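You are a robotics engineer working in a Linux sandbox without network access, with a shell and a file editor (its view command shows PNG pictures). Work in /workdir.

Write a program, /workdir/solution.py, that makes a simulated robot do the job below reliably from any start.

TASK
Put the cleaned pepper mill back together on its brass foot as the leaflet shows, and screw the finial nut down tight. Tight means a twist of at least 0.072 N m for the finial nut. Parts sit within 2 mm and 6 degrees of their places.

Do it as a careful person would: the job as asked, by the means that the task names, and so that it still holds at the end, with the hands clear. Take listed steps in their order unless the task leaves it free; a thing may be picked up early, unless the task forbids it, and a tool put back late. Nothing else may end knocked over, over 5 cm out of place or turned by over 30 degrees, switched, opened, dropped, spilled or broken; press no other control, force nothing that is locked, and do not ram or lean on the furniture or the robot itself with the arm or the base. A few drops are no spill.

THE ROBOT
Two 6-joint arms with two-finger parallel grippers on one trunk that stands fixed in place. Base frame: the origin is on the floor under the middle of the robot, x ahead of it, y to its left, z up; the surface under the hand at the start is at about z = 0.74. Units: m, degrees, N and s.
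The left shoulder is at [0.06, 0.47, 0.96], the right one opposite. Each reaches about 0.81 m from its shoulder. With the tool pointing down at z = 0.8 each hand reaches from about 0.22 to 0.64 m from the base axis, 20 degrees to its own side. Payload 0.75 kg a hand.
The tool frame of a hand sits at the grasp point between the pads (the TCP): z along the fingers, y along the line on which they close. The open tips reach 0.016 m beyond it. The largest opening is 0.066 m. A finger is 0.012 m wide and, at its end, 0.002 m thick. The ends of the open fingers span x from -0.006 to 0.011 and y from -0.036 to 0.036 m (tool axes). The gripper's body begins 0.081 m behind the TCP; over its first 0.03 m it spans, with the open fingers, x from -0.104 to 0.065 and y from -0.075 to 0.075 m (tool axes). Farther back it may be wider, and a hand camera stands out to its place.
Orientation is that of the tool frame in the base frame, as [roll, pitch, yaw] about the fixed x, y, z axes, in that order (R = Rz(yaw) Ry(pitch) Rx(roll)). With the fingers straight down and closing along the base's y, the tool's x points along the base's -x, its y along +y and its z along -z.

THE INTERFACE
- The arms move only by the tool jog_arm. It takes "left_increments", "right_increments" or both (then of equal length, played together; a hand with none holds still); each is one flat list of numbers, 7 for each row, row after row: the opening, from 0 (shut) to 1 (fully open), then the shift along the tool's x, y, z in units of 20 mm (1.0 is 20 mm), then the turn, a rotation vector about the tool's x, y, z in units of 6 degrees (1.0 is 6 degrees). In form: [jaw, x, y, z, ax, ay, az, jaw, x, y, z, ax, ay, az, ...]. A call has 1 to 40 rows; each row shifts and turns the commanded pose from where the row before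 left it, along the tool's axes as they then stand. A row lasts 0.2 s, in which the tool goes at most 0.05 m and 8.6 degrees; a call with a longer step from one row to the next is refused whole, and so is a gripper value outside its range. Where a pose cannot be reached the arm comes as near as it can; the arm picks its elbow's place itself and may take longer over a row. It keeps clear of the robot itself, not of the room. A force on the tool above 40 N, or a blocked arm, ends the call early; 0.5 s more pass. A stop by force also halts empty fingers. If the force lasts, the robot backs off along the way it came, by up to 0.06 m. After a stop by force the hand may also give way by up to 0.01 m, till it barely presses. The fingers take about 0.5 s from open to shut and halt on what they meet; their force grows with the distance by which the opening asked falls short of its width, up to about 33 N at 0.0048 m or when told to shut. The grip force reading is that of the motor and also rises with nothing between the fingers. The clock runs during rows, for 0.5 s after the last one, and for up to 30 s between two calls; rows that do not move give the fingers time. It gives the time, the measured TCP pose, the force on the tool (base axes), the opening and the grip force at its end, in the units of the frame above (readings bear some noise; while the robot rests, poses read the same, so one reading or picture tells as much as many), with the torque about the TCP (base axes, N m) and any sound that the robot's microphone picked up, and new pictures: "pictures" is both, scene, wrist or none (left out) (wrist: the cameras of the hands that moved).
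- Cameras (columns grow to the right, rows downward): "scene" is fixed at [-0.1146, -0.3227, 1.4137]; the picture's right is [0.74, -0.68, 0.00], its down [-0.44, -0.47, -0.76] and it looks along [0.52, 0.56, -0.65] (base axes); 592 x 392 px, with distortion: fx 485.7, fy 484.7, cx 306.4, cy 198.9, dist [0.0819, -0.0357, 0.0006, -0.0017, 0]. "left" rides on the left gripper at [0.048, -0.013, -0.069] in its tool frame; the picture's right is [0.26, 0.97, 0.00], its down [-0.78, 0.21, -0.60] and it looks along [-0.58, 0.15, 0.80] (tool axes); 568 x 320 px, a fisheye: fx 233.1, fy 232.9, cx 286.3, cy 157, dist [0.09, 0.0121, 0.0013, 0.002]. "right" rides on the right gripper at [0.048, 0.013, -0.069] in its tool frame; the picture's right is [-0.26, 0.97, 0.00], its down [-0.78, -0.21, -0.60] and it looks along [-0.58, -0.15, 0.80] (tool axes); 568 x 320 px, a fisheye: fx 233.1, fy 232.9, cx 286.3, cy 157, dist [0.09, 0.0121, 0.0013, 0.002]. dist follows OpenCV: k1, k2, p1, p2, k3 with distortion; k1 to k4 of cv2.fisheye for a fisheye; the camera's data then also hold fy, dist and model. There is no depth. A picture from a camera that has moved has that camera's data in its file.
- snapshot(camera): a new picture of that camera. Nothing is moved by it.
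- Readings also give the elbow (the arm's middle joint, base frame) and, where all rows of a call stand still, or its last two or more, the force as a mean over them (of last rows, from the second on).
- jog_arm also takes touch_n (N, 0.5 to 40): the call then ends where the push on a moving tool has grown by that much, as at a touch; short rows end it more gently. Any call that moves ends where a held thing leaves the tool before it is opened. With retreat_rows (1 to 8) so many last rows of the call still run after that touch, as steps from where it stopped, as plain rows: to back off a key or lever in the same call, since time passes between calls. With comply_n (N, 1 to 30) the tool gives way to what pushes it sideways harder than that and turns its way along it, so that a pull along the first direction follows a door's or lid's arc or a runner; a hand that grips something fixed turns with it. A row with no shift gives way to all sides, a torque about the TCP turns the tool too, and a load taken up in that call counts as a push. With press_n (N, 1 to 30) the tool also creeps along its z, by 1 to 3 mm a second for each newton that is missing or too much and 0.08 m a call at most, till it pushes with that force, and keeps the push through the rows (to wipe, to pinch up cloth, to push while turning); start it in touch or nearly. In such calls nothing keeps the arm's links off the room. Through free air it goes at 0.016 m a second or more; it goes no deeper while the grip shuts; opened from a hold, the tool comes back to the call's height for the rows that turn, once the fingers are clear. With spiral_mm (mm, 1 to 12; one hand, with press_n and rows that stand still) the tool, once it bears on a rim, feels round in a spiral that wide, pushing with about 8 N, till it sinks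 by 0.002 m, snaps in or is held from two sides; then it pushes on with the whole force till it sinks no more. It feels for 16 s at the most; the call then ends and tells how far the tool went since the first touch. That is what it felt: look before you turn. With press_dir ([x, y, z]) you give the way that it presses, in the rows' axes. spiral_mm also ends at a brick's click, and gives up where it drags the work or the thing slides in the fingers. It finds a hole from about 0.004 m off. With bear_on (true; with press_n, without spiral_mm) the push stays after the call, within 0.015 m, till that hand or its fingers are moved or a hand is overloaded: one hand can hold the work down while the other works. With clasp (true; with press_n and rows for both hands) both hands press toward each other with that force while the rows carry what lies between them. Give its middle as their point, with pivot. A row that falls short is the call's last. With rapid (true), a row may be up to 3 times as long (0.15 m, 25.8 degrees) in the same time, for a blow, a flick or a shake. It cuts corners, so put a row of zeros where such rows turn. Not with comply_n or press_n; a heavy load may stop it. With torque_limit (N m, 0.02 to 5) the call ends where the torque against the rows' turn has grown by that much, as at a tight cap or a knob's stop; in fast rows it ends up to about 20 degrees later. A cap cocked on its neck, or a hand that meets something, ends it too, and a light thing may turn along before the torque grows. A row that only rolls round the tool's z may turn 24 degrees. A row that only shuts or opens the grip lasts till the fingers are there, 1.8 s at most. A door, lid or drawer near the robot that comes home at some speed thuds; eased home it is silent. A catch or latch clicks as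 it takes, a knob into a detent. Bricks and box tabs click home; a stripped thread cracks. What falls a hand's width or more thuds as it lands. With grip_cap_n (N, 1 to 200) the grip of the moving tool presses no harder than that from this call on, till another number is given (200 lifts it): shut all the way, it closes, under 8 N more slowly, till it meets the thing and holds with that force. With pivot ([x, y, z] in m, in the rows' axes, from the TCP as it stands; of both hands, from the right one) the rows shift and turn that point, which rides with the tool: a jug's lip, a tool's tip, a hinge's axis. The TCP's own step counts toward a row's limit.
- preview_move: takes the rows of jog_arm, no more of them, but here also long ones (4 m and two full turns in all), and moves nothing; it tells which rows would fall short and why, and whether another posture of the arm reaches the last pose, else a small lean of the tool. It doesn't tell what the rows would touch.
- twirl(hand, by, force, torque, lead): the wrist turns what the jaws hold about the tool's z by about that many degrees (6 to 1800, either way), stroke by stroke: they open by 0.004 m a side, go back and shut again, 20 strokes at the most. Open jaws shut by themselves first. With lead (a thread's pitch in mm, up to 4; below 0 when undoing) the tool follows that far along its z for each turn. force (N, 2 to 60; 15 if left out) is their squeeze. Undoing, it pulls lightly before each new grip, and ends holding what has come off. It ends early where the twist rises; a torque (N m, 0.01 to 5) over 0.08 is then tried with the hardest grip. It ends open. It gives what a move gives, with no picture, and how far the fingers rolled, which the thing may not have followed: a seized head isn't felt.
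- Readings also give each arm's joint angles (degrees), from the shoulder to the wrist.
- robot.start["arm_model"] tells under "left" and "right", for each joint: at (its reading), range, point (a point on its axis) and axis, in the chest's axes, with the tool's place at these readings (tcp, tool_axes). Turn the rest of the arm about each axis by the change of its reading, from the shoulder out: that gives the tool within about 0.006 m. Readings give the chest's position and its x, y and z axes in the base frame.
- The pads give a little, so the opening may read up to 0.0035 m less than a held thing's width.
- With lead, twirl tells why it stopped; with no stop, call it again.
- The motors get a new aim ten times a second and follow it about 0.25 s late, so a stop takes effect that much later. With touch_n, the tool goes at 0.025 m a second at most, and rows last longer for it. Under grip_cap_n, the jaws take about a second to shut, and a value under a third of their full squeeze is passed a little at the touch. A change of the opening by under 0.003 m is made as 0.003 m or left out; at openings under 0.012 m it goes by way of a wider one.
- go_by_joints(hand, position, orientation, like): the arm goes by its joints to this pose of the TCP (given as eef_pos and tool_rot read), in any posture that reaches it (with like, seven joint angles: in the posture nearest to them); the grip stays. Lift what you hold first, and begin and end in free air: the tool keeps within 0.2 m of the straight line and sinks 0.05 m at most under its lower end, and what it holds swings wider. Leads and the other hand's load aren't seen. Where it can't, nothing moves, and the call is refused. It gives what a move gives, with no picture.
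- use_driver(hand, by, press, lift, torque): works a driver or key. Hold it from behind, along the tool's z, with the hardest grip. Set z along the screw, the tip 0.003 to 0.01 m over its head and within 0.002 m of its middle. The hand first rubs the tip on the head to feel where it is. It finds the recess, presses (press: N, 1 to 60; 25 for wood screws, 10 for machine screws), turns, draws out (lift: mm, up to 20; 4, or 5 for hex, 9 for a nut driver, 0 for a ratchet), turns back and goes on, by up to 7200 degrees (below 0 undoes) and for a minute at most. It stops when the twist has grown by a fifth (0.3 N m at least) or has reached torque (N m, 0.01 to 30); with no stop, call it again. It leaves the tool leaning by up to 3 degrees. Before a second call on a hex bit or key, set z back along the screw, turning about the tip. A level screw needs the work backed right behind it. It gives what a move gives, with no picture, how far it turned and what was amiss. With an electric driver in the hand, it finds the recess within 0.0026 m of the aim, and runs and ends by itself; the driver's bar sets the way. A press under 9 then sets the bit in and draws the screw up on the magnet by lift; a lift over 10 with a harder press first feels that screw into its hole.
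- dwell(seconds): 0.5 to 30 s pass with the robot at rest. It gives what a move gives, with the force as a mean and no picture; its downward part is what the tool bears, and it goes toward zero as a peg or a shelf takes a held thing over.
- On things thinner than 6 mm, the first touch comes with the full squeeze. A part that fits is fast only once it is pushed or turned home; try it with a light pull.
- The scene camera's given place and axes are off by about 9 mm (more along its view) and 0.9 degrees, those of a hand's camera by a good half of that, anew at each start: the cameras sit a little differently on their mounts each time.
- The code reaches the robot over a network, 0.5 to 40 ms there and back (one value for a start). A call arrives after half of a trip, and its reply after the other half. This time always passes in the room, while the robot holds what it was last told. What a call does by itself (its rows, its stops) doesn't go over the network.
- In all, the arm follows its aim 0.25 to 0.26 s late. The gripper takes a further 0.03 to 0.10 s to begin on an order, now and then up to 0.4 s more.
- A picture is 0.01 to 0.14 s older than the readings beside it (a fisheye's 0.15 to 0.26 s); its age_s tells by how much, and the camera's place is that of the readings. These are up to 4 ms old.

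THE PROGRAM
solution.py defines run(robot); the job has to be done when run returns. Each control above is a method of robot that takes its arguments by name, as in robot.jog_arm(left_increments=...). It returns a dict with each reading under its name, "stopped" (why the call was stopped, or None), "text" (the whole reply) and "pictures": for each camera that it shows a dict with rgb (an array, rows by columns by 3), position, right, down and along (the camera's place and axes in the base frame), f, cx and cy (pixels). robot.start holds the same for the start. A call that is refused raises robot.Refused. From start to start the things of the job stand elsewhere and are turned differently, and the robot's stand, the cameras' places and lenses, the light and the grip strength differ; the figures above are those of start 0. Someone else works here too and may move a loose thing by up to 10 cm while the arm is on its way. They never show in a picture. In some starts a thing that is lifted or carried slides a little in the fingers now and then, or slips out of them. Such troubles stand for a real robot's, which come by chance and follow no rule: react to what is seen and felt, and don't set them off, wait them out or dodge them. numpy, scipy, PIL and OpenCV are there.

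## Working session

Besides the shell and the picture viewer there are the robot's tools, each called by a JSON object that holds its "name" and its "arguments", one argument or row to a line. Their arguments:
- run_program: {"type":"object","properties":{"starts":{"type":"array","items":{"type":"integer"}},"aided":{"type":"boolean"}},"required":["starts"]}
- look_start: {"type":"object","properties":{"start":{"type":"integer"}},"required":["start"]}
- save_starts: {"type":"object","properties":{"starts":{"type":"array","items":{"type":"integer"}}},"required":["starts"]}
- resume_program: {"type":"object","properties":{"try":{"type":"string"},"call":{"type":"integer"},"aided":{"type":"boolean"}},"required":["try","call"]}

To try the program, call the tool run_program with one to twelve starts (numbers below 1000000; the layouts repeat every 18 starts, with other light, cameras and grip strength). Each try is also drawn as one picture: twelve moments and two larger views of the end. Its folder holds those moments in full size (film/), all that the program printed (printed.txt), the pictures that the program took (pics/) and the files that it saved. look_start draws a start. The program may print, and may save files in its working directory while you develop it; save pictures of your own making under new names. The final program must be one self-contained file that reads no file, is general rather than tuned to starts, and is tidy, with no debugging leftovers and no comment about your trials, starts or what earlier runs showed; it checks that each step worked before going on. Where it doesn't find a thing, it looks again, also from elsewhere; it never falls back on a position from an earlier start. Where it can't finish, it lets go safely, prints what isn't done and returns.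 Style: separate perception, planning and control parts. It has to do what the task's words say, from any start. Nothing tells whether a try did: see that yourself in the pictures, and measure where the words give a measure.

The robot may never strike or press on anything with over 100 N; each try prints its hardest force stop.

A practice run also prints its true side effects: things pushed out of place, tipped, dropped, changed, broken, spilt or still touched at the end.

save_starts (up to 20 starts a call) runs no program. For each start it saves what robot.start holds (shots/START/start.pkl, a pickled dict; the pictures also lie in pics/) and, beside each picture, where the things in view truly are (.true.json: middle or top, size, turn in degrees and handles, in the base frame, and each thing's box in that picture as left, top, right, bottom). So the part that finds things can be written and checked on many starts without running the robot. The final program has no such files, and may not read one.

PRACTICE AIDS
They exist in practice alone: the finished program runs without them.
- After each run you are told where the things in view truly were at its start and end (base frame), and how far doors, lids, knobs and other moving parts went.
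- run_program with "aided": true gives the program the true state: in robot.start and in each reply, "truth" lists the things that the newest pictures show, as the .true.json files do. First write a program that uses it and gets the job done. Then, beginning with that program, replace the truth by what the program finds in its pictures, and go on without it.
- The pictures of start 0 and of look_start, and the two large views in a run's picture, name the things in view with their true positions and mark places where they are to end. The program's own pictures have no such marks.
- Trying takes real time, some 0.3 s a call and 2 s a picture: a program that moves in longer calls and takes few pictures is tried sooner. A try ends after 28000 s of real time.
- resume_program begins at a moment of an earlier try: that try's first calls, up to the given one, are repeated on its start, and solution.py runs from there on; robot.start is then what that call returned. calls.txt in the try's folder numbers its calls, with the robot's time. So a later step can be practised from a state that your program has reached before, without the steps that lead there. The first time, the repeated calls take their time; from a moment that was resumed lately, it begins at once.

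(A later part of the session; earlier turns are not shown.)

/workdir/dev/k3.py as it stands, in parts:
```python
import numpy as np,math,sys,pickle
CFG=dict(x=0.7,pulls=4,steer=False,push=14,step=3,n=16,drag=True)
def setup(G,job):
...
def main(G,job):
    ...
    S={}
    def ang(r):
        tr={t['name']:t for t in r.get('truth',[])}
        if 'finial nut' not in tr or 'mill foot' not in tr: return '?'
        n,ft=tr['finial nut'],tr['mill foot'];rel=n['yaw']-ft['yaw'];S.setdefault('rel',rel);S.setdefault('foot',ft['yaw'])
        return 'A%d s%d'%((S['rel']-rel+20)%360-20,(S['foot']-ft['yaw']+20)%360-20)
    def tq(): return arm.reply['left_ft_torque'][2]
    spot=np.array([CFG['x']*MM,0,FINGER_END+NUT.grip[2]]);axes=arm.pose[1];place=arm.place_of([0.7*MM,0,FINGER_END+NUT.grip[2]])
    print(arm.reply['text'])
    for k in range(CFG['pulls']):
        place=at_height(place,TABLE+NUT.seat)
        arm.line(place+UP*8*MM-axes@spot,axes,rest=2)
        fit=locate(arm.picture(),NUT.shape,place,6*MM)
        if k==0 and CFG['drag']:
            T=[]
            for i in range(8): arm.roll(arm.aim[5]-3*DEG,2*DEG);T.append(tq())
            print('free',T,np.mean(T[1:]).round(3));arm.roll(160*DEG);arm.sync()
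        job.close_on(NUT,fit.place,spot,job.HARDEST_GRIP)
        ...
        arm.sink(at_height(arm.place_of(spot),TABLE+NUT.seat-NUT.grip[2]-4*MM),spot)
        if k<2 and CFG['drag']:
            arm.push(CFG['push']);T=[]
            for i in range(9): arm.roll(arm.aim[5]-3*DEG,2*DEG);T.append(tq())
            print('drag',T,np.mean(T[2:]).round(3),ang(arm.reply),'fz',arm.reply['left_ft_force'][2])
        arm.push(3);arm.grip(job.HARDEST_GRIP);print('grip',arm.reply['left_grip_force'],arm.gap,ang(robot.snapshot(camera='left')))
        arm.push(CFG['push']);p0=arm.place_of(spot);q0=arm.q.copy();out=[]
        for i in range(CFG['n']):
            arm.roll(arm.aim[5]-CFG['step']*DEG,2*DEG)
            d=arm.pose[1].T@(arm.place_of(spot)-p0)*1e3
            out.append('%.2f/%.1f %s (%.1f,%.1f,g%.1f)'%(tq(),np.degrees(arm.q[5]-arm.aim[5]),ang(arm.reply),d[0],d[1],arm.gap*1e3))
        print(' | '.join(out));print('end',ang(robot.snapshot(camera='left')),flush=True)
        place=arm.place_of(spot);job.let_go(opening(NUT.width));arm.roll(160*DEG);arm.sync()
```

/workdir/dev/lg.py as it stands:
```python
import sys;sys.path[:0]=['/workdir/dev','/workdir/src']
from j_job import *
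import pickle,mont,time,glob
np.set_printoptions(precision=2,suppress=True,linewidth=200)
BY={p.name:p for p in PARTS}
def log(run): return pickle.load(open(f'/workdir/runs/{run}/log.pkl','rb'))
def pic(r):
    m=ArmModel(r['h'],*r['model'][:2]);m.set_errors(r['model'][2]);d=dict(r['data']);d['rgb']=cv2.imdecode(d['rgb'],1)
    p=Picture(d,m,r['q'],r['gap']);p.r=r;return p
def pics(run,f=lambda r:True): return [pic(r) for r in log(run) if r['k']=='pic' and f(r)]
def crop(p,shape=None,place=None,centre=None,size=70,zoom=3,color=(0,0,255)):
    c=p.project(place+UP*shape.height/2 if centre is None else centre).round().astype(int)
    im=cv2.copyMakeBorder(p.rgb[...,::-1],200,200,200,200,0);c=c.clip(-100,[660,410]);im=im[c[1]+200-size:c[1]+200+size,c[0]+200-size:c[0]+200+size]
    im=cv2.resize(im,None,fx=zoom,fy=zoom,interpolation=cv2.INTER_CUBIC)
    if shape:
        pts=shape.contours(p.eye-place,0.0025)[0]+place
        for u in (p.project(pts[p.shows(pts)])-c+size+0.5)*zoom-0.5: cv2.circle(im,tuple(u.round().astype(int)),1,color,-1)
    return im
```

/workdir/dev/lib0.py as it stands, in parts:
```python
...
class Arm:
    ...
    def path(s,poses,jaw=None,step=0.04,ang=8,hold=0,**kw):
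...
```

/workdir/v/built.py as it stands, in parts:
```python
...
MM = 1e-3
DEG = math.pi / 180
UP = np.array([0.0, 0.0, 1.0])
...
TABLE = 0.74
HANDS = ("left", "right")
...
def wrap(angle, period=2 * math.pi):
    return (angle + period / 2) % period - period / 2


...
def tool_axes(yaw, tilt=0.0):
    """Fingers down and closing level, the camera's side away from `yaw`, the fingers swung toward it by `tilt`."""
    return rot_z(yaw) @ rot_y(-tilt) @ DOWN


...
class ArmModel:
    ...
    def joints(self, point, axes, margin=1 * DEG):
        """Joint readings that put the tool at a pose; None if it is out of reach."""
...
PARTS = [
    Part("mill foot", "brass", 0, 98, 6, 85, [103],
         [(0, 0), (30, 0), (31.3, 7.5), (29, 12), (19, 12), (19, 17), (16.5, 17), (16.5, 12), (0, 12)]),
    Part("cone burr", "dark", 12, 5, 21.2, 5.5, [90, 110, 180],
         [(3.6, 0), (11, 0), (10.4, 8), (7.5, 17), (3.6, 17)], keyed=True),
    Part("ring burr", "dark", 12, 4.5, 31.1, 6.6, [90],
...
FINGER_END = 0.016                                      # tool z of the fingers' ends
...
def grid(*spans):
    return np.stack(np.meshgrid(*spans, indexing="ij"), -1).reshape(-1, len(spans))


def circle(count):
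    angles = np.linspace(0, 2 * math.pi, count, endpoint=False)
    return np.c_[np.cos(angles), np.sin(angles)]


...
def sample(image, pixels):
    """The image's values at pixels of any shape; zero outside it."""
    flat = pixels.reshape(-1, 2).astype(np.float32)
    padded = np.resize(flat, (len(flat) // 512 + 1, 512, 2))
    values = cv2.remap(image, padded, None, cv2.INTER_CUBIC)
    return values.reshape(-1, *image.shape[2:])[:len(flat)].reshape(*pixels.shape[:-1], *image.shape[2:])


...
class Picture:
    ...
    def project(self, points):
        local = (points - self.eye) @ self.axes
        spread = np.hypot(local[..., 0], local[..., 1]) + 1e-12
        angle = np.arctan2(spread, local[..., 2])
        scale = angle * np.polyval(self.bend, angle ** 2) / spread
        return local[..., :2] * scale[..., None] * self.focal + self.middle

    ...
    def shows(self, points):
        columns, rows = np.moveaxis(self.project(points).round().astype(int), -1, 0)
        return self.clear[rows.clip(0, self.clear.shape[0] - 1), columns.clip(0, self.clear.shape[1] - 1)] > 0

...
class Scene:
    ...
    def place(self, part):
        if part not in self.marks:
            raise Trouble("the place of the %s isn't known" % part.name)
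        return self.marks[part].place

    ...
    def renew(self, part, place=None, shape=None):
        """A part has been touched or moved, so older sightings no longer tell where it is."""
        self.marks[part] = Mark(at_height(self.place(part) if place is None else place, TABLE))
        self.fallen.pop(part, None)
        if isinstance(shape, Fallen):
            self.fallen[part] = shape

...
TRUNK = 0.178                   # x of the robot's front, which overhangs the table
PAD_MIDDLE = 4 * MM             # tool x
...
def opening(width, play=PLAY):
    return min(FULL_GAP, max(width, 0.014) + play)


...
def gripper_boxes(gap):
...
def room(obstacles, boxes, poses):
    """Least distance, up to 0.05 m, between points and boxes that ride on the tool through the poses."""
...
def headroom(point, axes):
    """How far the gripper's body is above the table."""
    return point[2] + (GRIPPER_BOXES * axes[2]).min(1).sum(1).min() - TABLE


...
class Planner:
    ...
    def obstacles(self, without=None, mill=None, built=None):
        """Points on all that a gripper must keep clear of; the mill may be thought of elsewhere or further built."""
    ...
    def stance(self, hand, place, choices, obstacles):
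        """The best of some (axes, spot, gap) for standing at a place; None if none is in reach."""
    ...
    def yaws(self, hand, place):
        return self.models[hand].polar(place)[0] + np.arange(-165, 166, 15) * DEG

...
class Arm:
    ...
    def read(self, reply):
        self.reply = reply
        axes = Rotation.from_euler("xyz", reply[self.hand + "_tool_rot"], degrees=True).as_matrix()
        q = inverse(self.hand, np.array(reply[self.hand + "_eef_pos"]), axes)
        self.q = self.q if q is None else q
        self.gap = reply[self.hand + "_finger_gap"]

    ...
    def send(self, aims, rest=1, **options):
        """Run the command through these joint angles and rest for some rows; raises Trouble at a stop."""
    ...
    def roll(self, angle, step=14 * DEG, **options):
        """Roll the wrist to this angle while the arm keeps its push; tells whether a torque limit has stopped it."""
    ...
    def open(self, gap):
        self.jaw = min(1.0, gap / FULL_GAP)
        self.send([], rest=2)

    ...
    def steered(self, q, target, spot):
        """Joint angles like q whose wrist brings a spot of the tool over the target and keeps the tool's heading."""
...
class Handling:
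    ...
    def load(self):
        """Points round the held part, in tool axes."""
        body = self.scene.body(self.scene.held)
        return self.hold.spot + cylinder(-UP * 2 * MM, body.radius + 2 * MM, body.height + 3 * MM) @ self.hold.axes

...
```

{"name": "resume_program", "arguments": {
  "try": "061_start66",
  "call": 555,
  "aided": true
}}

```text
start 66: the program ran to its end; ended at 986 s after 168 calls; force stops 0; side effects: none; picture: runs/062_start66/film.png
truly, at the start (base frame, m): mill foot middle [0.438, 0.183, 0.807], turned 86.0 degrees; cone burr middle [0.263, 0.445, 0.749], turned -163.0 degrees; ring burr middle [0.312, -0.102, 0.747], turned 120.0 degrees; spring middle [0.465, 0.268, 0.748], turned -137.0 degrees; shaft guide middle [0.444, 0.106, 0.744], turned 112.0 degrees; tall barrel middle [0.373, 0.453, 0.764], turned 114.0 degrees; brass band middle [0.27, 0.03, 0.746], turned -20.0 degrees; short barrel middle [0.475, -0.107, 0.754], turned 150.0 degrees; drive plate middle [0.349, 0.298, 0.746], turned -10.0 degrees; mill head middle [0.313, 0.222, 0.756], turned 98.0 degrees; finial nut middle [0.348, -0.029, 0.75], turned 134.0 degrees; pepper mill leaflet middle [0.606, 0.198, 0.873], turned -91.0 degrees; blue napkin middle [0.35, -0.411, 0.759], its own corners [[0.266, -0.414, 0.75], [0.344, -0.519, 0.742], [0.392, -0.312, 0.76], [0.319, -0.293, 0.743]], 21% lying open
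truly, at the end (base frame, m): mill foot middle [0.433, 0.183, 0.807], turned 69.0 degrees; tall barrel middle [0.433, 0.184, 0.776], turned 50.0 degrees; brass band middle [0.433, 0.184, 0.8], turned -59.0 degrees; short barrel middle [0.434, 0.184, 0.815], turned 144.0 degrees; mill head middle [0.433, 0.184, 0.847], turned 106.0 degrees; finial nut middle [0.433, 0.183, 0.873], turned -129.0 degrees; pepper mill leaflet middle [0.606, 0.198, 0.873], turned -91.0 degrees; blue napkin middle [0.35, -0.411, 0.759], its own corners [[0.266, -0.414, 0.75], [0.344, -0.519, 0.742], [0.392, -0.312, 0.76], [0.319, -0.293, 0.743]], 21% lying open
rag [0.24, 0.16, 0.1, 0.22, 0.22, 0.24, 0.27, 0.27, 0.29] 0.23 A0 s0 fz 17.6
grip 19.6 0.0208 A0 s0
0.25/0.7 A3 s0 (0.2,0.0,g20.8) | 0.20/0.6 A6 s0 (0.1,0.3,g20.8) | 0.26/0.3 A9 s0 (0.2,0.4,g20.8) | 0.22/0.6 A12 s0 (0.2,0.5,g20.8) | 0.35/0.8 A14 s0 (0.3,0.6,g20.8) | 0.24/0.5 A17 s1 (0.3,0.7,g20.8) | 0.21/0.7 A19 s1 (0.5,0.8,g20.8) | 0.35/1.0 A22 s1 (0.5,0.8,g20.8) | 0.25/0.5 A25 s1 (0.6,1.0,g20.8) | 0.32/0.8 A28 s1 (0.6,1.0,g20.8) | 0.21/0.6 A31 s1 (0.7,1.2,g20.8) | 0.35/0.9 A33 s1 (0.8,1.2,g20.8) | 0.23/0.5 A32 s2 (1.4,1.4,g20.8) | 0.30/0.7 A32 s2 (1.9,1.5,g20.5) | 0.34/0.8 A33 s2 (2.4,1.7,g20.3) | 0.27/0.8 A33 s2 (2.7,1.8,g20.0)
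end A33 s2
drag [0.17, 0.21, 0.23, 0.23, 0.17, 0.21, 0.27, 0.25, 0.26] 0.231 A33 s3 fz 18.8
grip 19.9 0.0211 A33 s3
0.27/0.8 A34 s3 (0.3,0.3,g21.1) | 0.33/1.0 A34 s3 (0.9,0.4,g21.1) | 0.21/0.8 A33 s4 (1.4,0.7,g20.8) | 0.20/0.5 A33 s4 (2.0,1.0,g20.5) | 0.26/0.9 A33 s4 (2.4,1.1,g20.3) | 0.25/0.9 A34 s4 (3.0,1.2,g20.3) | 0.31/1.0 A34 s4 (3.6,1.2,g20.3) | 0.30/0.9 A34 s4 (4.1,1.1,g20.3) | 0.09/0.4 A34 s4 (4.6,1.0,g19.8) | 0.18/0.7 A34 s4 (5.2,1.0,g19.5) | 0.20/0.8 A34 s4 (5.9,1.0,g19.0) | 0.12/0.5 A34 s4 (6.4,1.1,g18.7) | 0.23/0.8 A34 s4 (6.9,1.3,g18.5) | 0.21/0.7 A34 s4 (7.4,1.3,g18.2) | 0.09/0.3 A34 s4 (8.1,1.7,g17.7) | 0.21/0.8 A34 s4 (8.4,1.5,g17.4)
end A34 s4
grip 19.9 0.0211 A34 s4
0.10/0.4 A34 s4 (0.4,0.1,g20.8) | 0.14/0.5 A34 s4 (1.0,0.1,g20.5) | 0.23/0.5 A35 s4 (1.5,0.2,g20.3) | 0.28/1.0 A34 s5 (2.1,0.5,g20.3) | 0.31/0.7 A34 s6 (2.7,1.0,g20.3) | 0.34/0.9 A35 s7 (2.8,1.6,g20.3) | 0.30/0.8 A35 s8 (3.7,1.8,g20.3) | 0.30/0.9 A35 s10 (3.7,2.5,g20.3) | 0.31/0.9 A36 s10 (4.2,2.6,g20.0) | 0.23/0.7 A35 s11 (4.9,2.5,g20.0) | 0.23/0.6 A35 s11 (5.5,2.5,g19.8) | 0.18/0.4 A36 s11 (6.2,2.8,g19.5) | 0.09/0.3 A36 s11 (6.8,3.0,g19.0) | 0.18/0.5 A36 s11 (7.4,3.3,g18.7) | 0.23/0.5 A36 s11 (8.0,3.0,g18.7) | 0.26/0.8 A37 s11 (8.4,3.0,g18.7)
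end A37 s11
grip 19.6 0.0208 A37 s11
0.27/0.6 A39 s11 (0.0,0.2,g20.8) | 0.31/0.7 A40 s12 (0.1,0.4,g20.8) | 0.32/0.7 A41 s13 (0.4,0.8,g21.1) | 0.43/1.1 A41 s14 (0.7,1.0,g21.1) | 0.40/0.8 A41 s14 (1.1,1.3,g21.1) | 0.25/1.0 A41 s15 (1.5,1.7,g20.8) | 0.21/0.6 A41 s15 (2.1,1.8,g20.5) | 0.27/0.9 A41 s15 (2.7,1.8,g20.3) | 0.27/0.9 A41 s15 (3.3,2.2,g20.0) | 0.30/0.8 A42 s15 (3.9,2.1,g20.0) | 0.31/0.8 A42 s16 (4.2,2.5,g20.0) | 0.28/1.0 A43 s16 (4.6,2.4,g20.0) | 0.18/0.6 A43 s16 (5.4,2.4,g19.8) | 0.26/0.7 A43 s16 (5.9,2.2,g19.5) | 0.20/0.7 A42 s17 (6.5,2.3,g19.0) | 0.28/0.9 A43 s17 (7.0,2.3,g18.7)
end A43 s17
calls 723
```

```bash
cd /workdir && head -32 runs/062_start66/printed.txt | cut -c1-400
```

```text
time: 799.4
left_eef_pos: [0.4389, 0.1853, 0.8858]
left_tool_rot: [-179.1, 0.8, -57.4]
left_ft_force: [5.6, -3.2, -0.7]
left_ft_torque: [0.0, 0.15, 0.14]
left_finger_gap: 0.0385
left_grip_force: 0.0
left_joint angles: [37.4, 28.7, 0.0, 82.7, -1.1, 69.1, 160.3]
left_elbow: [0.2161, 0.351, 1.195]
right_eef_pos: [0.3254, -0.4656, 1.0401]
right_tool_rot: [176.2, -1.8, 173.9]
right_ft_force: [-0.3, -0.3, -0.1]
right_ft_torque: [0.0, -0.03, 0.0]
right_finger_gap: 0.066
right_grip_force: 0.1
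right_joint angles: [-2.0, -16.5, 0.0, 111.4, 3.9, 86.7, 3.8]
right_elbow: [0.0319, -0.4693, 1.2651]
chest position: [0.0, -0.0, 0.9599]
chest axes: [[1.0, 0.0, 0.0], [0.0, 1.0, 0.0], [0.0, 0.0, 1.0]]
free [0.11, 0.15, 0.14, 0.18, 0.16, 0.15, 0.05, 0.14] 0.139
drag [0.24, 0.16, 0.1, 0.22, 0.22, 0.24, 0.27, 0.27, 0.29] 0.23 A0 s0 fz 17.6
grip 19.6 0.0208 A0 s0
0.25/0.7 A3 s0 (0.2,0.0,g20.8) | 0.20/0.6 A6 s0 (0.1,0.3,g20.8) | 0.26/0.3 A9 s0 (0.2,0.4,g20.8) | 0.22/0.6 A12 s0 (0.2,0.5,g20.8) | 0.35/0.8 A14 s0 (0.3,0.6,g20.8) | 0.24/0.5 A17 s1 (0.3,0.7,g20.8) | 0.21/0.7 A19 s1 (0.5,0.8,g20.8) | 0.35/1.0 A22 s1 (0.5,0.8,g20.8) | 0.25/0.5 A25 s1 (0.6,1.0,g20.8) | 0.32/0.8 A28 s1 (0.6,1.0,g20.8) | 0.21/0.6 A31 s1 (0.7,1.2,g20.8) | 0.35/0.9 A33 s1 (0.8,1.2,g20.
end A33 s2
drag [0.17, 0.21, 0.23, 0.23, 0.17, 0.21, 0.27, 0.25, 0.26] 0.231 A33 s3 fz 18.8
grip 19.9 0.0211 A33 s3
0.27/0.8 A34 s3 (0.3,0.3,g21.1) | 0.33/1.0 A34 s3 (0.9,0.4,g21.1) | 0.21/0.8 A33 s4 (1.4,0.7,g20.8) | 0.20/0.5 A33 s4 (2.0,1.0,g20.5) | 0.26/0.9 A33 s4 (2.4,1.1,g20.3) | 0.25/0.9 A34 s4 (3.0,1.2,g20.3) | 0.31/1.0 A34 s4 (3.6,1.2,g20.3) | 0.30/0.9 A34 s4 (4.1,1.1,g20.3) | 0.09/0.4 A34 s4 (4.6,1.0,g19.8) | 0.18/0.7 A34 s4 (5.2,1.0,g19.5) | 0.20/0.8 A34 s4 (5.9,1.0,g19.0) | 0.12/0.5 A34 s4 (6.4,1.1,g
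end A34 s4
grip 19.9 0.0211 A34 s4
0.10/0.4 A34 s4 (0.4,0.1,g20.8) | 0.14/0.5 A34 s4 (1.0,0.1,g20.5) | 0.23/0.5 A35 s4 (1.5,0.2,g20.3) | 0.28/1.0 A34 s5 (2.1,0.5,g20.3) | 0.31/0.7 A34 s6 (2.7,1.0,g20.3) | 0.34/0.9 A35 s7 (2.8,1.6,g20.3) | 0.30/0.8 A35 s8 (3.7,1.8,g20.3) | 0.30/0.9 A35 s10 (3.7,2.5,g20.3) | 0.31/0.9 A36 s10 (4.2,2.6,g20.0) | 0.23/0.7 A35 s11 (4.9,2.5,g20.0) | 0.23/0.6 A35 s11 (5.5,2.5,g19.8) | 0.18/0.4 A36 s11 (6.2,
end A37 s11
grip 19.6 0.0208 A37 s11
```

```bash
cd /workdir && python - <<'E'
s=open('dev/k3.py').read()
s=s.replace("CFG=dict(x=0.7,pulls=4,steer=False,push=14,step=3,n=16,drag=True)","CFG=dict(x=4.0,pulls=4,steer=True,push=14,step=4,n=12,drag=False)")
s=s.replace("""            arm.roll(arm.aim[5]-CFG['step']*DEG,2*DEG)
            d=""","""            if i==0: a0=arm.aim.copy()
            arm.send([a0+arm.steered(q0-ROLL*(i+f)*CFG['step']*DEG,p0,spot)-q0 for f in (0.5,1)])
            d=""").replace("    print(arm.reply['text'])\n","")
open('dev/k3.py','w').write(s)
E
```

```text
(no output)
```

{"name": "resume_program", "arguments": {
  "try": "061_start66",
  "call": 555,
  "aided": true
}}

```text
start 66: the program ran to its end; ended at 929 s after 119 calls; force stops 0; side effects: none; picture: runs/063_start66/film.png
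truly, at the start (base frame, m): mill foot middle [0.438, 0.183, 0.807], turned 86.0 degrees; cone burr middle [0.263, 0.445, 0.749], turned -163.0 degrees; ring burr middle [0.312, -0.102, 0.747], turned 120.0 degrees; spring middle [0.465, 0.268, 0.748], turned -137.0 degrees; shaft guide middle [0.444, 0.106, 0.744], turned 112.0 degrees; tall barrel middle [0.373, 0.453, 0.764], turned 114.0 degrees; brass band middle [0.27, 0.03, 0.746], turned -20.0 degrees; short barrel middle [0.475, -0.107, 0.754], turned 150.0 degrees; drive plate middle [0.349, 0.298, 0.746], turned -10.0 degrees; mill head middle [0.313, 0.222, 0.756], turned 98.0 degrees; finial nut middle [0.348, -0.029, 0.75], turned 134.0 degrees; pepper mill leaflet middle [0.606, 0.198, 0.873], turned -91.0 degrees; blue napkin middle [0.35, -0.411, 0.759], its own corners [[0.266, -0.414, 0.75], [0.344, -0.519, 0.742], [0.392, -0.312, 0.76], [0.319, -0.293, 0.743]], 21% lying open
truly, at the end (base frame, m): mill foot middle [0.433, 0.182, 0.807], turned 68.0 degrees; tall barrel middle [0.433, 0.182, 0.776], turned 48.0 degrees; brass band middle [0.434, 0.183, 0.8], turned -60.0 degrees; short barrel middle [0.434, 0.183, 0.815], turned 143.0 degrees; mill head middle [0.433, 0.183, 0.847], turned 104.0 degrees; finial nut middle [0.433, 0.182, 0.873], turned -158.0 degrees; pepper mill leaflet middle [0.606, 0.198, 0.873], turned -91.0 degrees; blue napkin middle [0.35, -0.411, 0.759], its own corners [[0.266, -0.414, 0.75], [0.344, -0.519, 0.742], [0.392, -0.312, 0.76], [0.319, -0.293, 0.743]], 21% lying open
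grip 20.0 0.0208 A0 s0
0.23/0.3 A1 s0 (-0.5,-0.1,g20.5) | 0.22/0.6 A1 s0 (-0.4,0.0,g20.3) | 0.23/0.5 A4 s0 (-0.4,0.1,g20.3) | 0.25/0.5 A7 s0 (-0.0,-0.1,g20.3) | 0.33/0.8 A11 s0 (-0.3,-0.1,g20.3) | 0.30/0.7 A15 s0 (-0.1,0.0,g20.3) | 0.22/0.7 A18 s1 (-0.1,0.0,g20.3) | 0.37/1.0 A21 s1 (-0.1,0.0,g20.3) | 0.39/0.8 A24 s1 (0.1,-0.0,g20.3) | 0.38/1.1 A28 s1 (0.1,0.2,g20.3) | 0.38/0.9 A30 s1 (0.4,0.2,g20.3) | 0.40/0.9 A33 s2 (0.6,0.7,g20.3)
end A33 s2
grip 20.4 0.0208 A34 s1
0.19/0.7 A33 s2 (-0.0,0.2,g20.3) | 0.34/1.0 A33 s2 (0.1,0.3,g20.3) | 0.34/1.0 A35 s2 (0.4,0.6,g20.3) | 0.33/0.9 A39 s2 (0.6,0.7,g20.3) | 0.38/1.0 A42 s2 (0.8,0.9,g20.3) | 0.30/0.8 A44 s3 (1.0,1.1,g20.3) | 0.38/0.7 A47 s3 (1.5,1.3,g20.3) | 0.35/1.0 A50 s4 (1.6,1.5,g20.3) | 0.37/0.8 A53 s4 (2.0,1.8,g20.3) | 0.36/0.7 A55 s5 (2.3,1.7,g20.5) | 0.42/1.3 A57 s5 (2.8,2.0,g20.5) | 0.32/1.1 A56 s6 (3.7,2.2,g20.8)
end A56 s6
grip 19.2 0.0203 A57 s5
0.28/0.5 A57 s7 (0.2,0.8,g20.3) | 0.33/0.8 A59 s8 (0.4,1.2,g20.3) | 0.36/0.6 A60 s10 (0.7,1.4,g20.3) | 0.34/0.8 A62 s11 (0.9,1.7,g20.3) | 0.37/0.7 A65 s12 (1.1,2.0,g20.5) | 0.34/0.7 A65 s13 (2.1,2.1,g20.5) | 0.30/0.7 A67 s13 (2.5,2.4,g20.8) | 0.28/0.9 A67 s14 (3.1,3.0,g20.8) | 0.24/0.4 A66 s15 (3.8,2.9,g21.1) | 0.25/0.6 A67 s15 (4.8,3.2,g21.1) | 0.17/0.3 A67 s15 (5.7,3.3,g20.8) | 0.17/0.3 A67 s15 (6.5,3.2,g20.5)
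end A67 s15
grip 20.1 0.0211 A67 s15
0.26/0.8 A67 s15 (0.2,0.2,g21.1) | 0.32/0.8 A68 s15 (0.2,0.4,g21.1) | 0.31/0.7 A68 s15 (0.6,0.5,g20.8) | 0.28/0.5 A67 s16 (1.2,0.2,g20.5) | 0.28/0.5 A67 s16 (1.7,0.4,g20.3) | 0.32/0.9 A68 s16 (2.4,0.8,g20.3) | 0.41/0.8 A68 s19 (2.8,1.8,g20.3) | 0.35/0.5 A69 s19 (3.4,1.8,g20.3) | 0.32/0.8 A71 s19 (4.1,1.9,g20.3) | 0.31/0.6 A70 s20 (4.8,2.0,g20.5) | 0.29/0.4 A71 s20 (5.5,2.1,g20.8) | 0.15/0.2 A71 s20 (6.3,2.0,g20.5)
end A71 s20
calls 674
```

```bash
cd /workdir && cat > dev/k4.py <<'E'
from lg import *
P=[p for p in pics('061_start65',lambda r:r['h']=='left' and 'survey' not in r['w'] and r['built']<9)]
rows=[];ims=[]
for p in P:
    got=[]
    for y in np.arange(0.0,0.36,0.03):
        xs=np.arange(0.26,0.0,-0.0005);pts=np.c_[xs,np.full(len(xs),y),np.full(len(xs),TABLE)]
        ok=p.shows(pts);px=p.project(pts);ok&=(px[:,0]>3)&(px[:,0]<564)&(px[:,1]>3)&(px[:,1]<316)
        c=sample(p.rgb.astype(np.float32),px);g=(c[:,1]-(c[:,0]+c[:,2])/2)/(c.mean(1)+5)
        m=g>0.04
        idx=np.flatnonzero(m&ok)
        if len(idx)<20: continue
        i=idx[-1]
        if i+12<len(xs) and ok[i-8:i+12].all() and m[i-8:i].all(): got.append(xs[i])
    if len(got)>=3 and np.std(got)<0.004:
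        rows.append((p.eye[0],p.eye[2],np.median(got),np.std(got),len(got)))
rows=np.array(sorted(rows));np.set_printoptions(precision=4);print(rows)
for sel,name in ((rows[:,0]>0.2,'front'),(rows[:,0]<0.17,'back')):
    r=rows[sel]
    if len(r)<2: continue
    s=(r[:,0]-r[:,2])/(r[:,1]-TABLE)   # x = x0 + s*(z-TABLE)
    A=np.c_[np.ones(len(r)),-s];sol=np.linalg.lstsq(A,r[:,2],rcond=None)[0];print(name,sol[0],sol[1]+TABLE,np.std(A@sol-r[:,2]))
E
python dev/k4.py; grep -n "TRUNK" src/*.py dev/*.py | head -20
```

```text
[[0.3938 0.8928 0.1215 0.0034 3.    ]
 [0.448  0.8425 0.1225 0.0021 5.    ]]
front 0.12022212619195666 0.7392828542919898 6.938893903907228e-18
src/g_planning.py:8:TRUNK = 0.178                   # x of the robot's front, which overhangs the table
src/g_planning.py:82:                  grid([TRUNK], np.arange(-0.5, 0.6, 0.012), [0.772, 0.804, 0.836])]
src/g_planning.py:142:                           forearm[0, 0] - TRUNK - 0.04)
src/i_handling.py:193:        out = np.array([max(0, TRUNK + 6 * MM + self.scene.body(part).radius - place[0]), 0, 0])
```

```bash
cd /workdir && cat > dev/k5.py <<'E'
from lg import *
P=[p for p in pics('061_start65',lambda r:r['h']=='left' and 'survey' not in r['w'] and r['built']<10)]
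ys=np.arange(-0.1,0.45,0.01)
def line(x,z): return np.c_[np.full(len(ys),x),ys,np.full(len(ys),z)]
sc=[]
for p in P:
    px=p.project(line(0.17,0.8));ok=p.shows(line(0.17,0.8))&(px[:,0]>3)&(px[:,0]<564)&(px[:,1]>3)&(px[:,1]<316)
    if ok.sum()>10: sc.append((p.eye[0],p.eye[2],p))
sc.sort(key=lambda s:s[0]);print([(round(a,3),round(b,3)) for a,b,_ in sc])
ims=[]
for i in np.linspace(0,len(sc)-1,6).round().astype(int):
    p=sc[i][2];im=cv2.resize((255*(p.rgb[...,::-1]/255.)**0.7).astype(np.uint8),None,fx=1.4,fy=1.4,interpolation=cv2.INTER_CUBIC)
    for (x,z),c in (((0.178,0.772),(0,0,255)),((0.178,0.836),(0,255,255)),((0.12,0.74),(255,0,0))):
        for u in p.project(line(x,z)): cv2.circle(im,tuple(((u+0.5)*1.4-0.5).round().astype(int).tolist()),1,c,-1)
    cv2.putText(im,'%s'%np.round(p.eye*1e3),(10,20),0,0.6,(255,255,255),2);ims.append(im)
cv2.imwrite('v/s65.png',np.vstack([np.hstack(ims[i:i+2]) for i in (0,2,4)]))
E
python dev/k5.py
```

```text
[(np.float64(0.278), np.float64(0.856)), (np.float64(0.279), np.float64(0.908)), (np.float64(0.28), np.float64(0.872)), (np.float64(0.291), np.float64(0.86)), (np.float64(0.394), np.float64(0.893))]
```

View /workdir/v/s65.png

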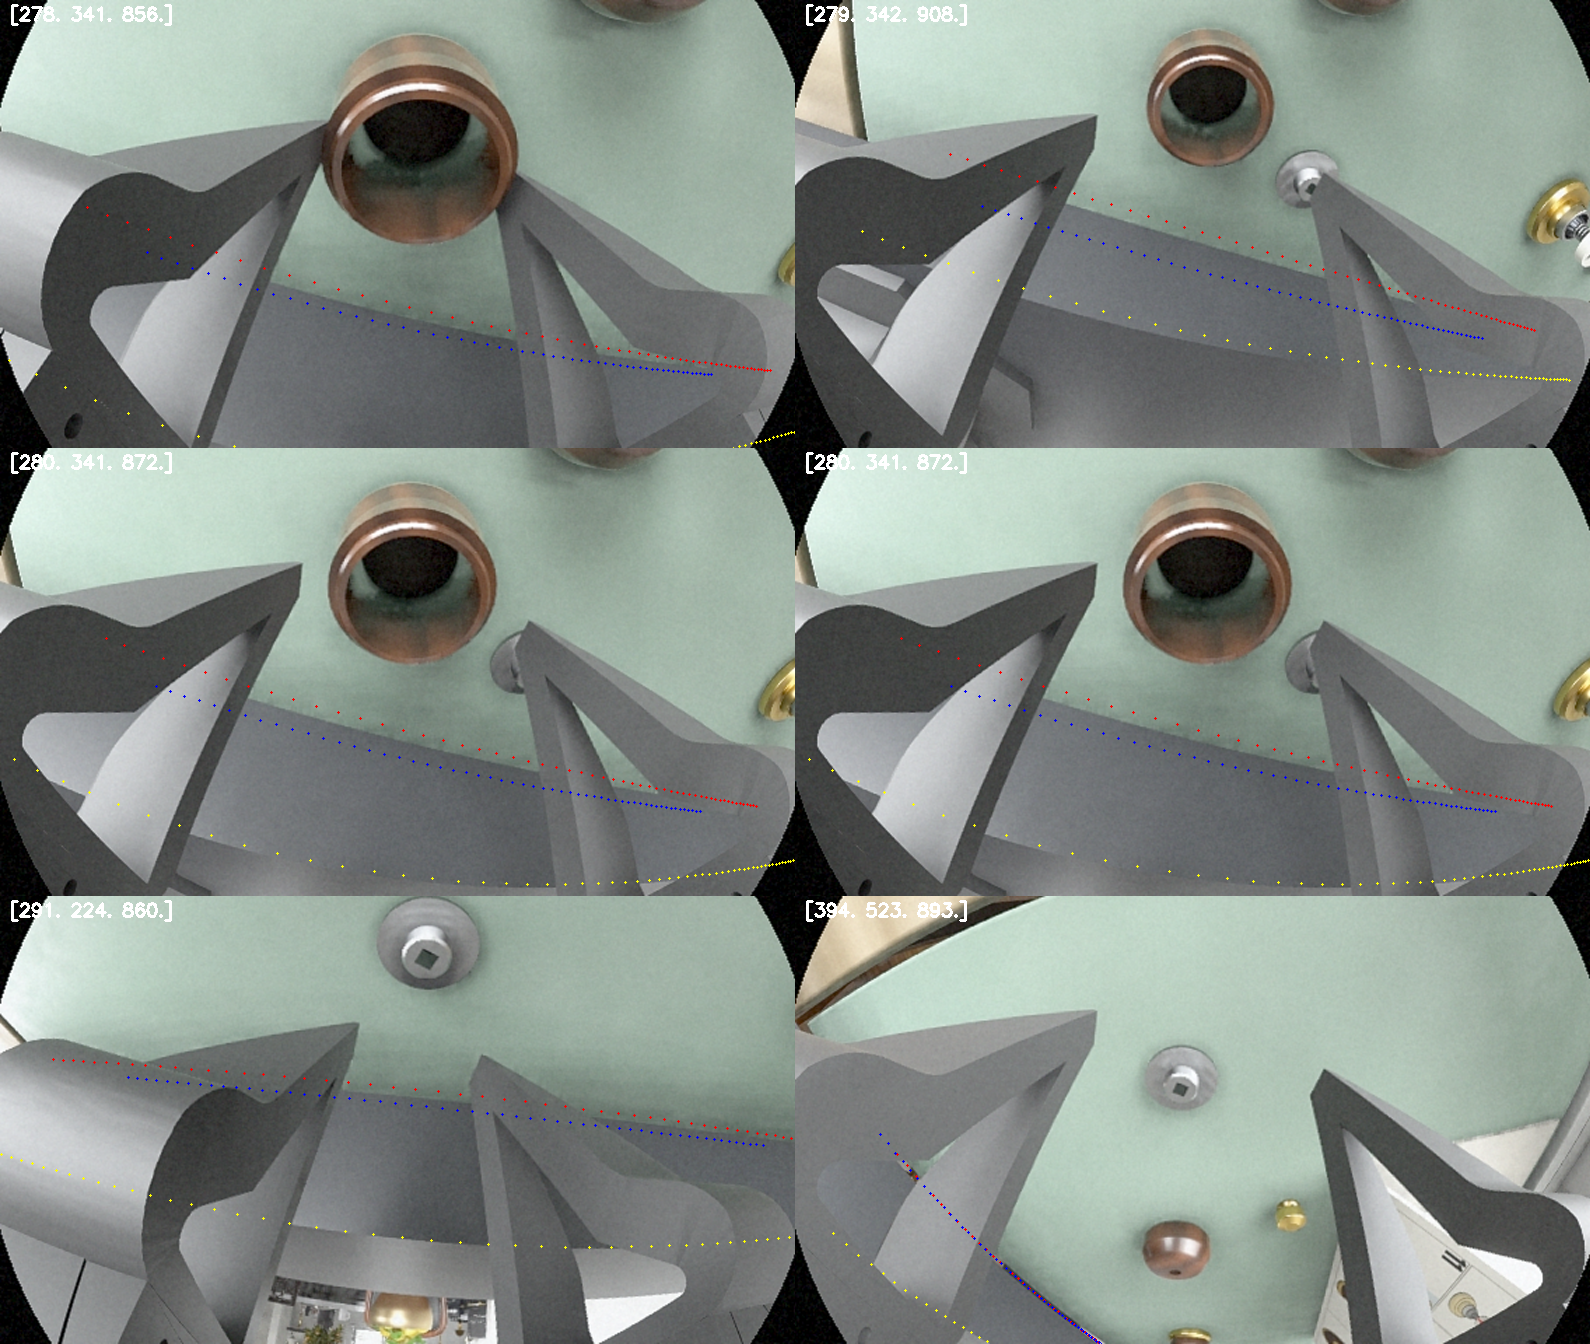

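```bash
cd /workdir && cat > dev/k6.py <<'E'
import sys,types,pickle,time;sys.path[:0]=['/workdir/dev']
import numpy as np,wrap
np.set_printoptions(precision=3,suppress=True,linewidth=200)
def get(path):
    m=types.ModuleType('prog');sys.modules['prog']=m;G=m.__dict__
    exec(compile(open('/workdir/v/built.py').read(),'prog.py','exec'),G)
    return G,wrap.load(G,None,path)
if __name__=='__main__':
    import glob
    G,job=get(glob.glob('/workdir/runs/061_start65/state_fit1_*')[0]);globals().update({k:v for k,v in G.items() if k!='__name__'})
    sc,pl=job.scene,job.planner;cone=PARTS[1]
    print({p.name:m.place[:2] for p,m in sc.marks.items()})
    sc.renew(cone,np.array([0.178,0.217,TABLE]));place=sc.place(cone)
    for label,obst in (('all',pl.obstacles(without=cone)),('slab',grid([TRUNK], np.arange(-0.5, 0.6, 0.012), [0.772, 0.804, 0.836]))):
      for hand in HANDS:
        for tilt in np.array([0,10,-10,20,-20,30,-30,40,-40,50,-50])*DEG:
            across = PAD_MIDDLE + 6 * MM * math.sin(tilt);end = np.array([across, 0, FINGER_END])
            spot = end - tool_axes(0, tilt).T @ UP * (cone.lowest_grip + 1 * MM * abs(math.sin(tilt)))
            out=[]
            for yaw in pl.yaws(hand,place):
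                axes=tool_axes(yaw,tilt);pt=place-axes@spot
                if job.arms[hand].model.joints(pt,axes,3*DEG) is None: continue
                at=room(obst,gripper_boxes(opening(cone.width)),[(pt,axes)])
                s=pl.stance(hand,place,[(axes,spot,opening(cone.width))],obst)
                if at>0: out.append('%d:%.0f/%s'%(np.degrees(wrap(yaw)),at*1e3,'%.0f'%(s.room*1e3) if s else '-'))
            print(label,hand,'%.0f'%(tilt/DEG),out)
E
python dev/k6.py
```

```text
{'shaft guide': array([0.331, 0.164]), 'brass band': array([ 0.293, -0.147]), 'finial nut': array([0.424, 0.311]), 'ring burr': array([0.27 , 0.095]), 'tall barrel': array([0.243, 0.323]), 'cone burr': array([0.229, 0.172]), 'mill head': array([0.331, 0.286]), 'mill foot': array([0.286, 0.014]), 'spring': array([0.412, 0.134]), 'short barrel': array([ 0.39 , -0.063]), 'drive plate': array([0.215, 0.246])}
all left 0 []
all left 10 []
all left -10 []
all left 20 []
all left -20 []
all left 30 []
all left -30 []
all left 40 []
all left -40 []
all left 50 []
all left -50 []
all right 0 []
all right 10 []
all right -10 []
all right 20 []
all right -20 []
all right 30 []
all right -30 []
all right 40 []
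all right -40 []
all right 50 []
all right -50 []
slab left 0 []
slab left 10 []
slab left -10 []
slab left 20 []
slab left -20 []
slab left 30 []
slab left -30 []
slab left 40 []
slab left -40 []
slab left 50 []
slab left -50 []
slab right 0 []
slab right 10 []
slab right -10 []
slab right 20 []
slab right -20 []
slab right 30 []
slab right -30 []
slab right 40 []
slab right -40 []
slab right 50 []
slab right -50 []
```

```bash
cd /workdir && cat > dev/k7.py <<'E'
from k6 import *
import glob
G,job=get(glob.glob('/workdir/runs/061_start65/state_fit1_*')[0]);globals().update({k:v for k,v in G.items() if k!='__name__'})
sc,pl=job.scene,job.planner;cone=PARTS[1]
sc.renew(cone,np.array([0.171,0.217,TABLE]));place=sc.place(cone)
slab=grid([TRUNK], np.arange(-0.5, 0.6, 0.012), [0.772, 0.804, 0.836]);allo=pl.obstacles(without=cone)
for hand in HANDS:
  for tilt in np.array([30,40,50,60,70,-30,-40,-50,-60,-70])*DEG:
    across = PAD_MIDDLE + 6 * MM * math.sin(tilt);end = np.array([across, 0, FINGER_END])
    spot = end - tool_axes(0, tilt).T @ UP * (cone.lowest_grip + 1 * MM * abs(math.sin(tilt)))
    out=[]
    for yaw in (np.arange(-75,76,15)+(180 if tilt>0 else 0))*DEG:
        axes=tool_axes(yaw,tilt);pt=place-axes@spot
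        m=job.arms[hand].model;q=m.joints(pt,axes,3*DEG)
        B=gripper_boxes(opening(cone.width,9*MM))
        out.append('%d:%s%.0f/%.0f'%(np.degrees(wrap(yaw)),'X' if q is None else '',room(slab,B,[(pt,axes)])*1e3,room(allo,B,[(pt,axes)])*1e3))
    print(hand,'%.0f'%(tilt/DEG),'head %.0f'%(headroom(pt,axes)*1e3),*out)
E
python dev/k7.py
```

```text
left 30 head 38 104:X-14/-14 119:X-13/-13 135:X-13/-13 150:-10/-10 165:-6/-6 -180:-6/-6 -165:-7/-7 -149:-8/-8 -135:-12/-12 -120:-12/-12 -104:-15/-15
left 40 head 23 104:X-14/-14 119:X-11/-11 135:X-12/-12 150:-7/-7 165:-5/-5 -180:-5/-5 -165:-6/-6 -149:-8/-8 -135:-14/-14 -120:-14/-14 -104:X-12/-12
left 50 head 8 104:X-11/-11 119:X-7/-7 135:X-10/-10 150:-5/-5 165:-3/-3 -180:-4/-4 -165:-3/-3 -149:-6/-6 -135:-9/-15 -120:X-10/-15 -104:X-12/-12
left 60 head -7 104:X-13/-13 119:X-10/-10 135:X-8/-8 150:-3/-3 165:-3/-3 -180:-1/-2 -165:-5/-6 -149:-5/-6 -135:X-6/-18 -120:X-14/-20 -104:-11/-11
left 70 head -22 104:X-10/-10 119:X-11/-11 135:X-7/-7 150:-2/-4 165:-2/-6 -180:3/-6 -165:-4/-14 -149:-3/-14 -135:X-6/-15 -120:X-13/-16 -104:-10/-13
left -30 head 40 -75:-14/-14 -59:-13/-13 -45:-13/-13 -29:-13/-13 -15:-12/-12 0:-11/-11 15:-13/-13 29:-11/-11 45:-14/-14 59:-14/-14 75:-12/-12
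left -40 head 12 -75:-12/-12 -59:-12/-12 -45:-12/-12 -29:-9/-9 -15:-6/-6 0:-5/-5 15:-5/-12 29:-8/-13 45:-14/-18 59:-14/-21 75:-13/-13
left -50 head -15 -75:-15/-15 -59:-12/-14 -45:-10/-19 -29:-4/-9 -15:-3/-16 0:-4/-4 15:-3/-23 29:-6/-20 45:-9/-15 59:-15/-21 75:-17/-17
left -60 head -41 -75:-17/-17 -59:-11/-15 -45:-8/-24 -29:-3/-9 -15:-3/-21 0:-1/-6 15:-4/-22 29:-5/-23 45:-6/-24 59:-14/-25 75:-17/-17
left -70 head -66 -75:-12/-12 -59:-11/-15 -45:-7/-17 -29:-2/-7 -15:-1/-9 0:3/-8 15:-1/-27 29:-3/-27 45:-5/-28 59:-13/-27 75:-10/-13
right 30 head 38 104:X-14/-14 119:X-13/-13 135:X-13/-13 150:X-10/-10 165:X-6/-6 -180:X-6/-6 -165:X-7/-7 -149:X-8/-8 -135:X-12/-12 -120:X-12/-12 -104:X-15/-15
right 40 head 23 104:-14/-14 119:X-11/-11 135:X-12/-12 150:X-7/-7 165:X-5/-5 -180:X-5/-5 -165:X-6/-6 -149:X-8/-8 -135:X-14/-14 -120:X-14/-14 -104:X-12/-12
right 50 head 8 104:-11/-11 119:X-7/-7 135:X-10/-10 150:X-5/-5 165:X-3/-3 -180:X-4/-4 -165:X-3/-3 -149:X-6/-6 -135:X-9/-15 -120:X-10/-15 -104:X-12/-12
right 60 head -7 104:-13/-13 119:X-10/-10 135:X-8/-8 150:X-3/-3 165:X-3/-3 -180:X-1/-2 -165:X-5/-6 -149:X-5/-6 -135:X-6/-18 -120:X-14/-20 -104:X-11/-11
right 70 head -22 104:-10/-10 119:X-11/-11 135:X-7/-7 150:X-2/-4 165:X-2/-6 -180:X3/-6 -165:X-4/-14 -149:X-3/-14 -135:X-6/-15 -120:X-13/-16 -104:X-10/-13
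right -30 head 40 -75:X-14/-14 -59:X-13/-13 -45:X-13/-13 -29:X-13/-13 -15:X-12/-12 0:X-11/-11 15:X-13/-13 29:X-11/-11 45:X-14/-14 59:X-14/-14 75:X-12/-12
right -40 head 12 -75:-12/-12 -59:X-12/-12 -45:X-12/-12 -29:X-9/-9 -15:X-6/-6 0:X-5/-5 15:X-5/-12 29:X-8/-13 45:X-14/-18 59:X-14/-21 75:X-13/-13
right -50 head -15 -75:-15/-15 -59:X-12/-14 -45:X-10/-19 -29:X-4/-9 -15:X-3/-16 0:X-4/-4 15:X-3/-23 29:X-6/-20 45:X-9/-15 59:X-15/-21 75:X-17/-17
right -60 head -41 -75:-17/-17 -59:X-11/-15 -45:X-8/-24 -29:X-3/-9 -15:X-3/-21 0:X-1/-6 15:X-4/-22 29:X-5/-23 45:X-6/-24 59:X-14/-25 75:X-17/-17
right -70 head -66 -75:-12/-12 -59:X-11/-15 -45:X-7/-17 -29:X-2/-7 -15:X-1/-9 0:X3/-8 15:X-1/-27 29:X-3/-27 45:X-5/-28 59:X-13/-27 75:X-10/-13
```

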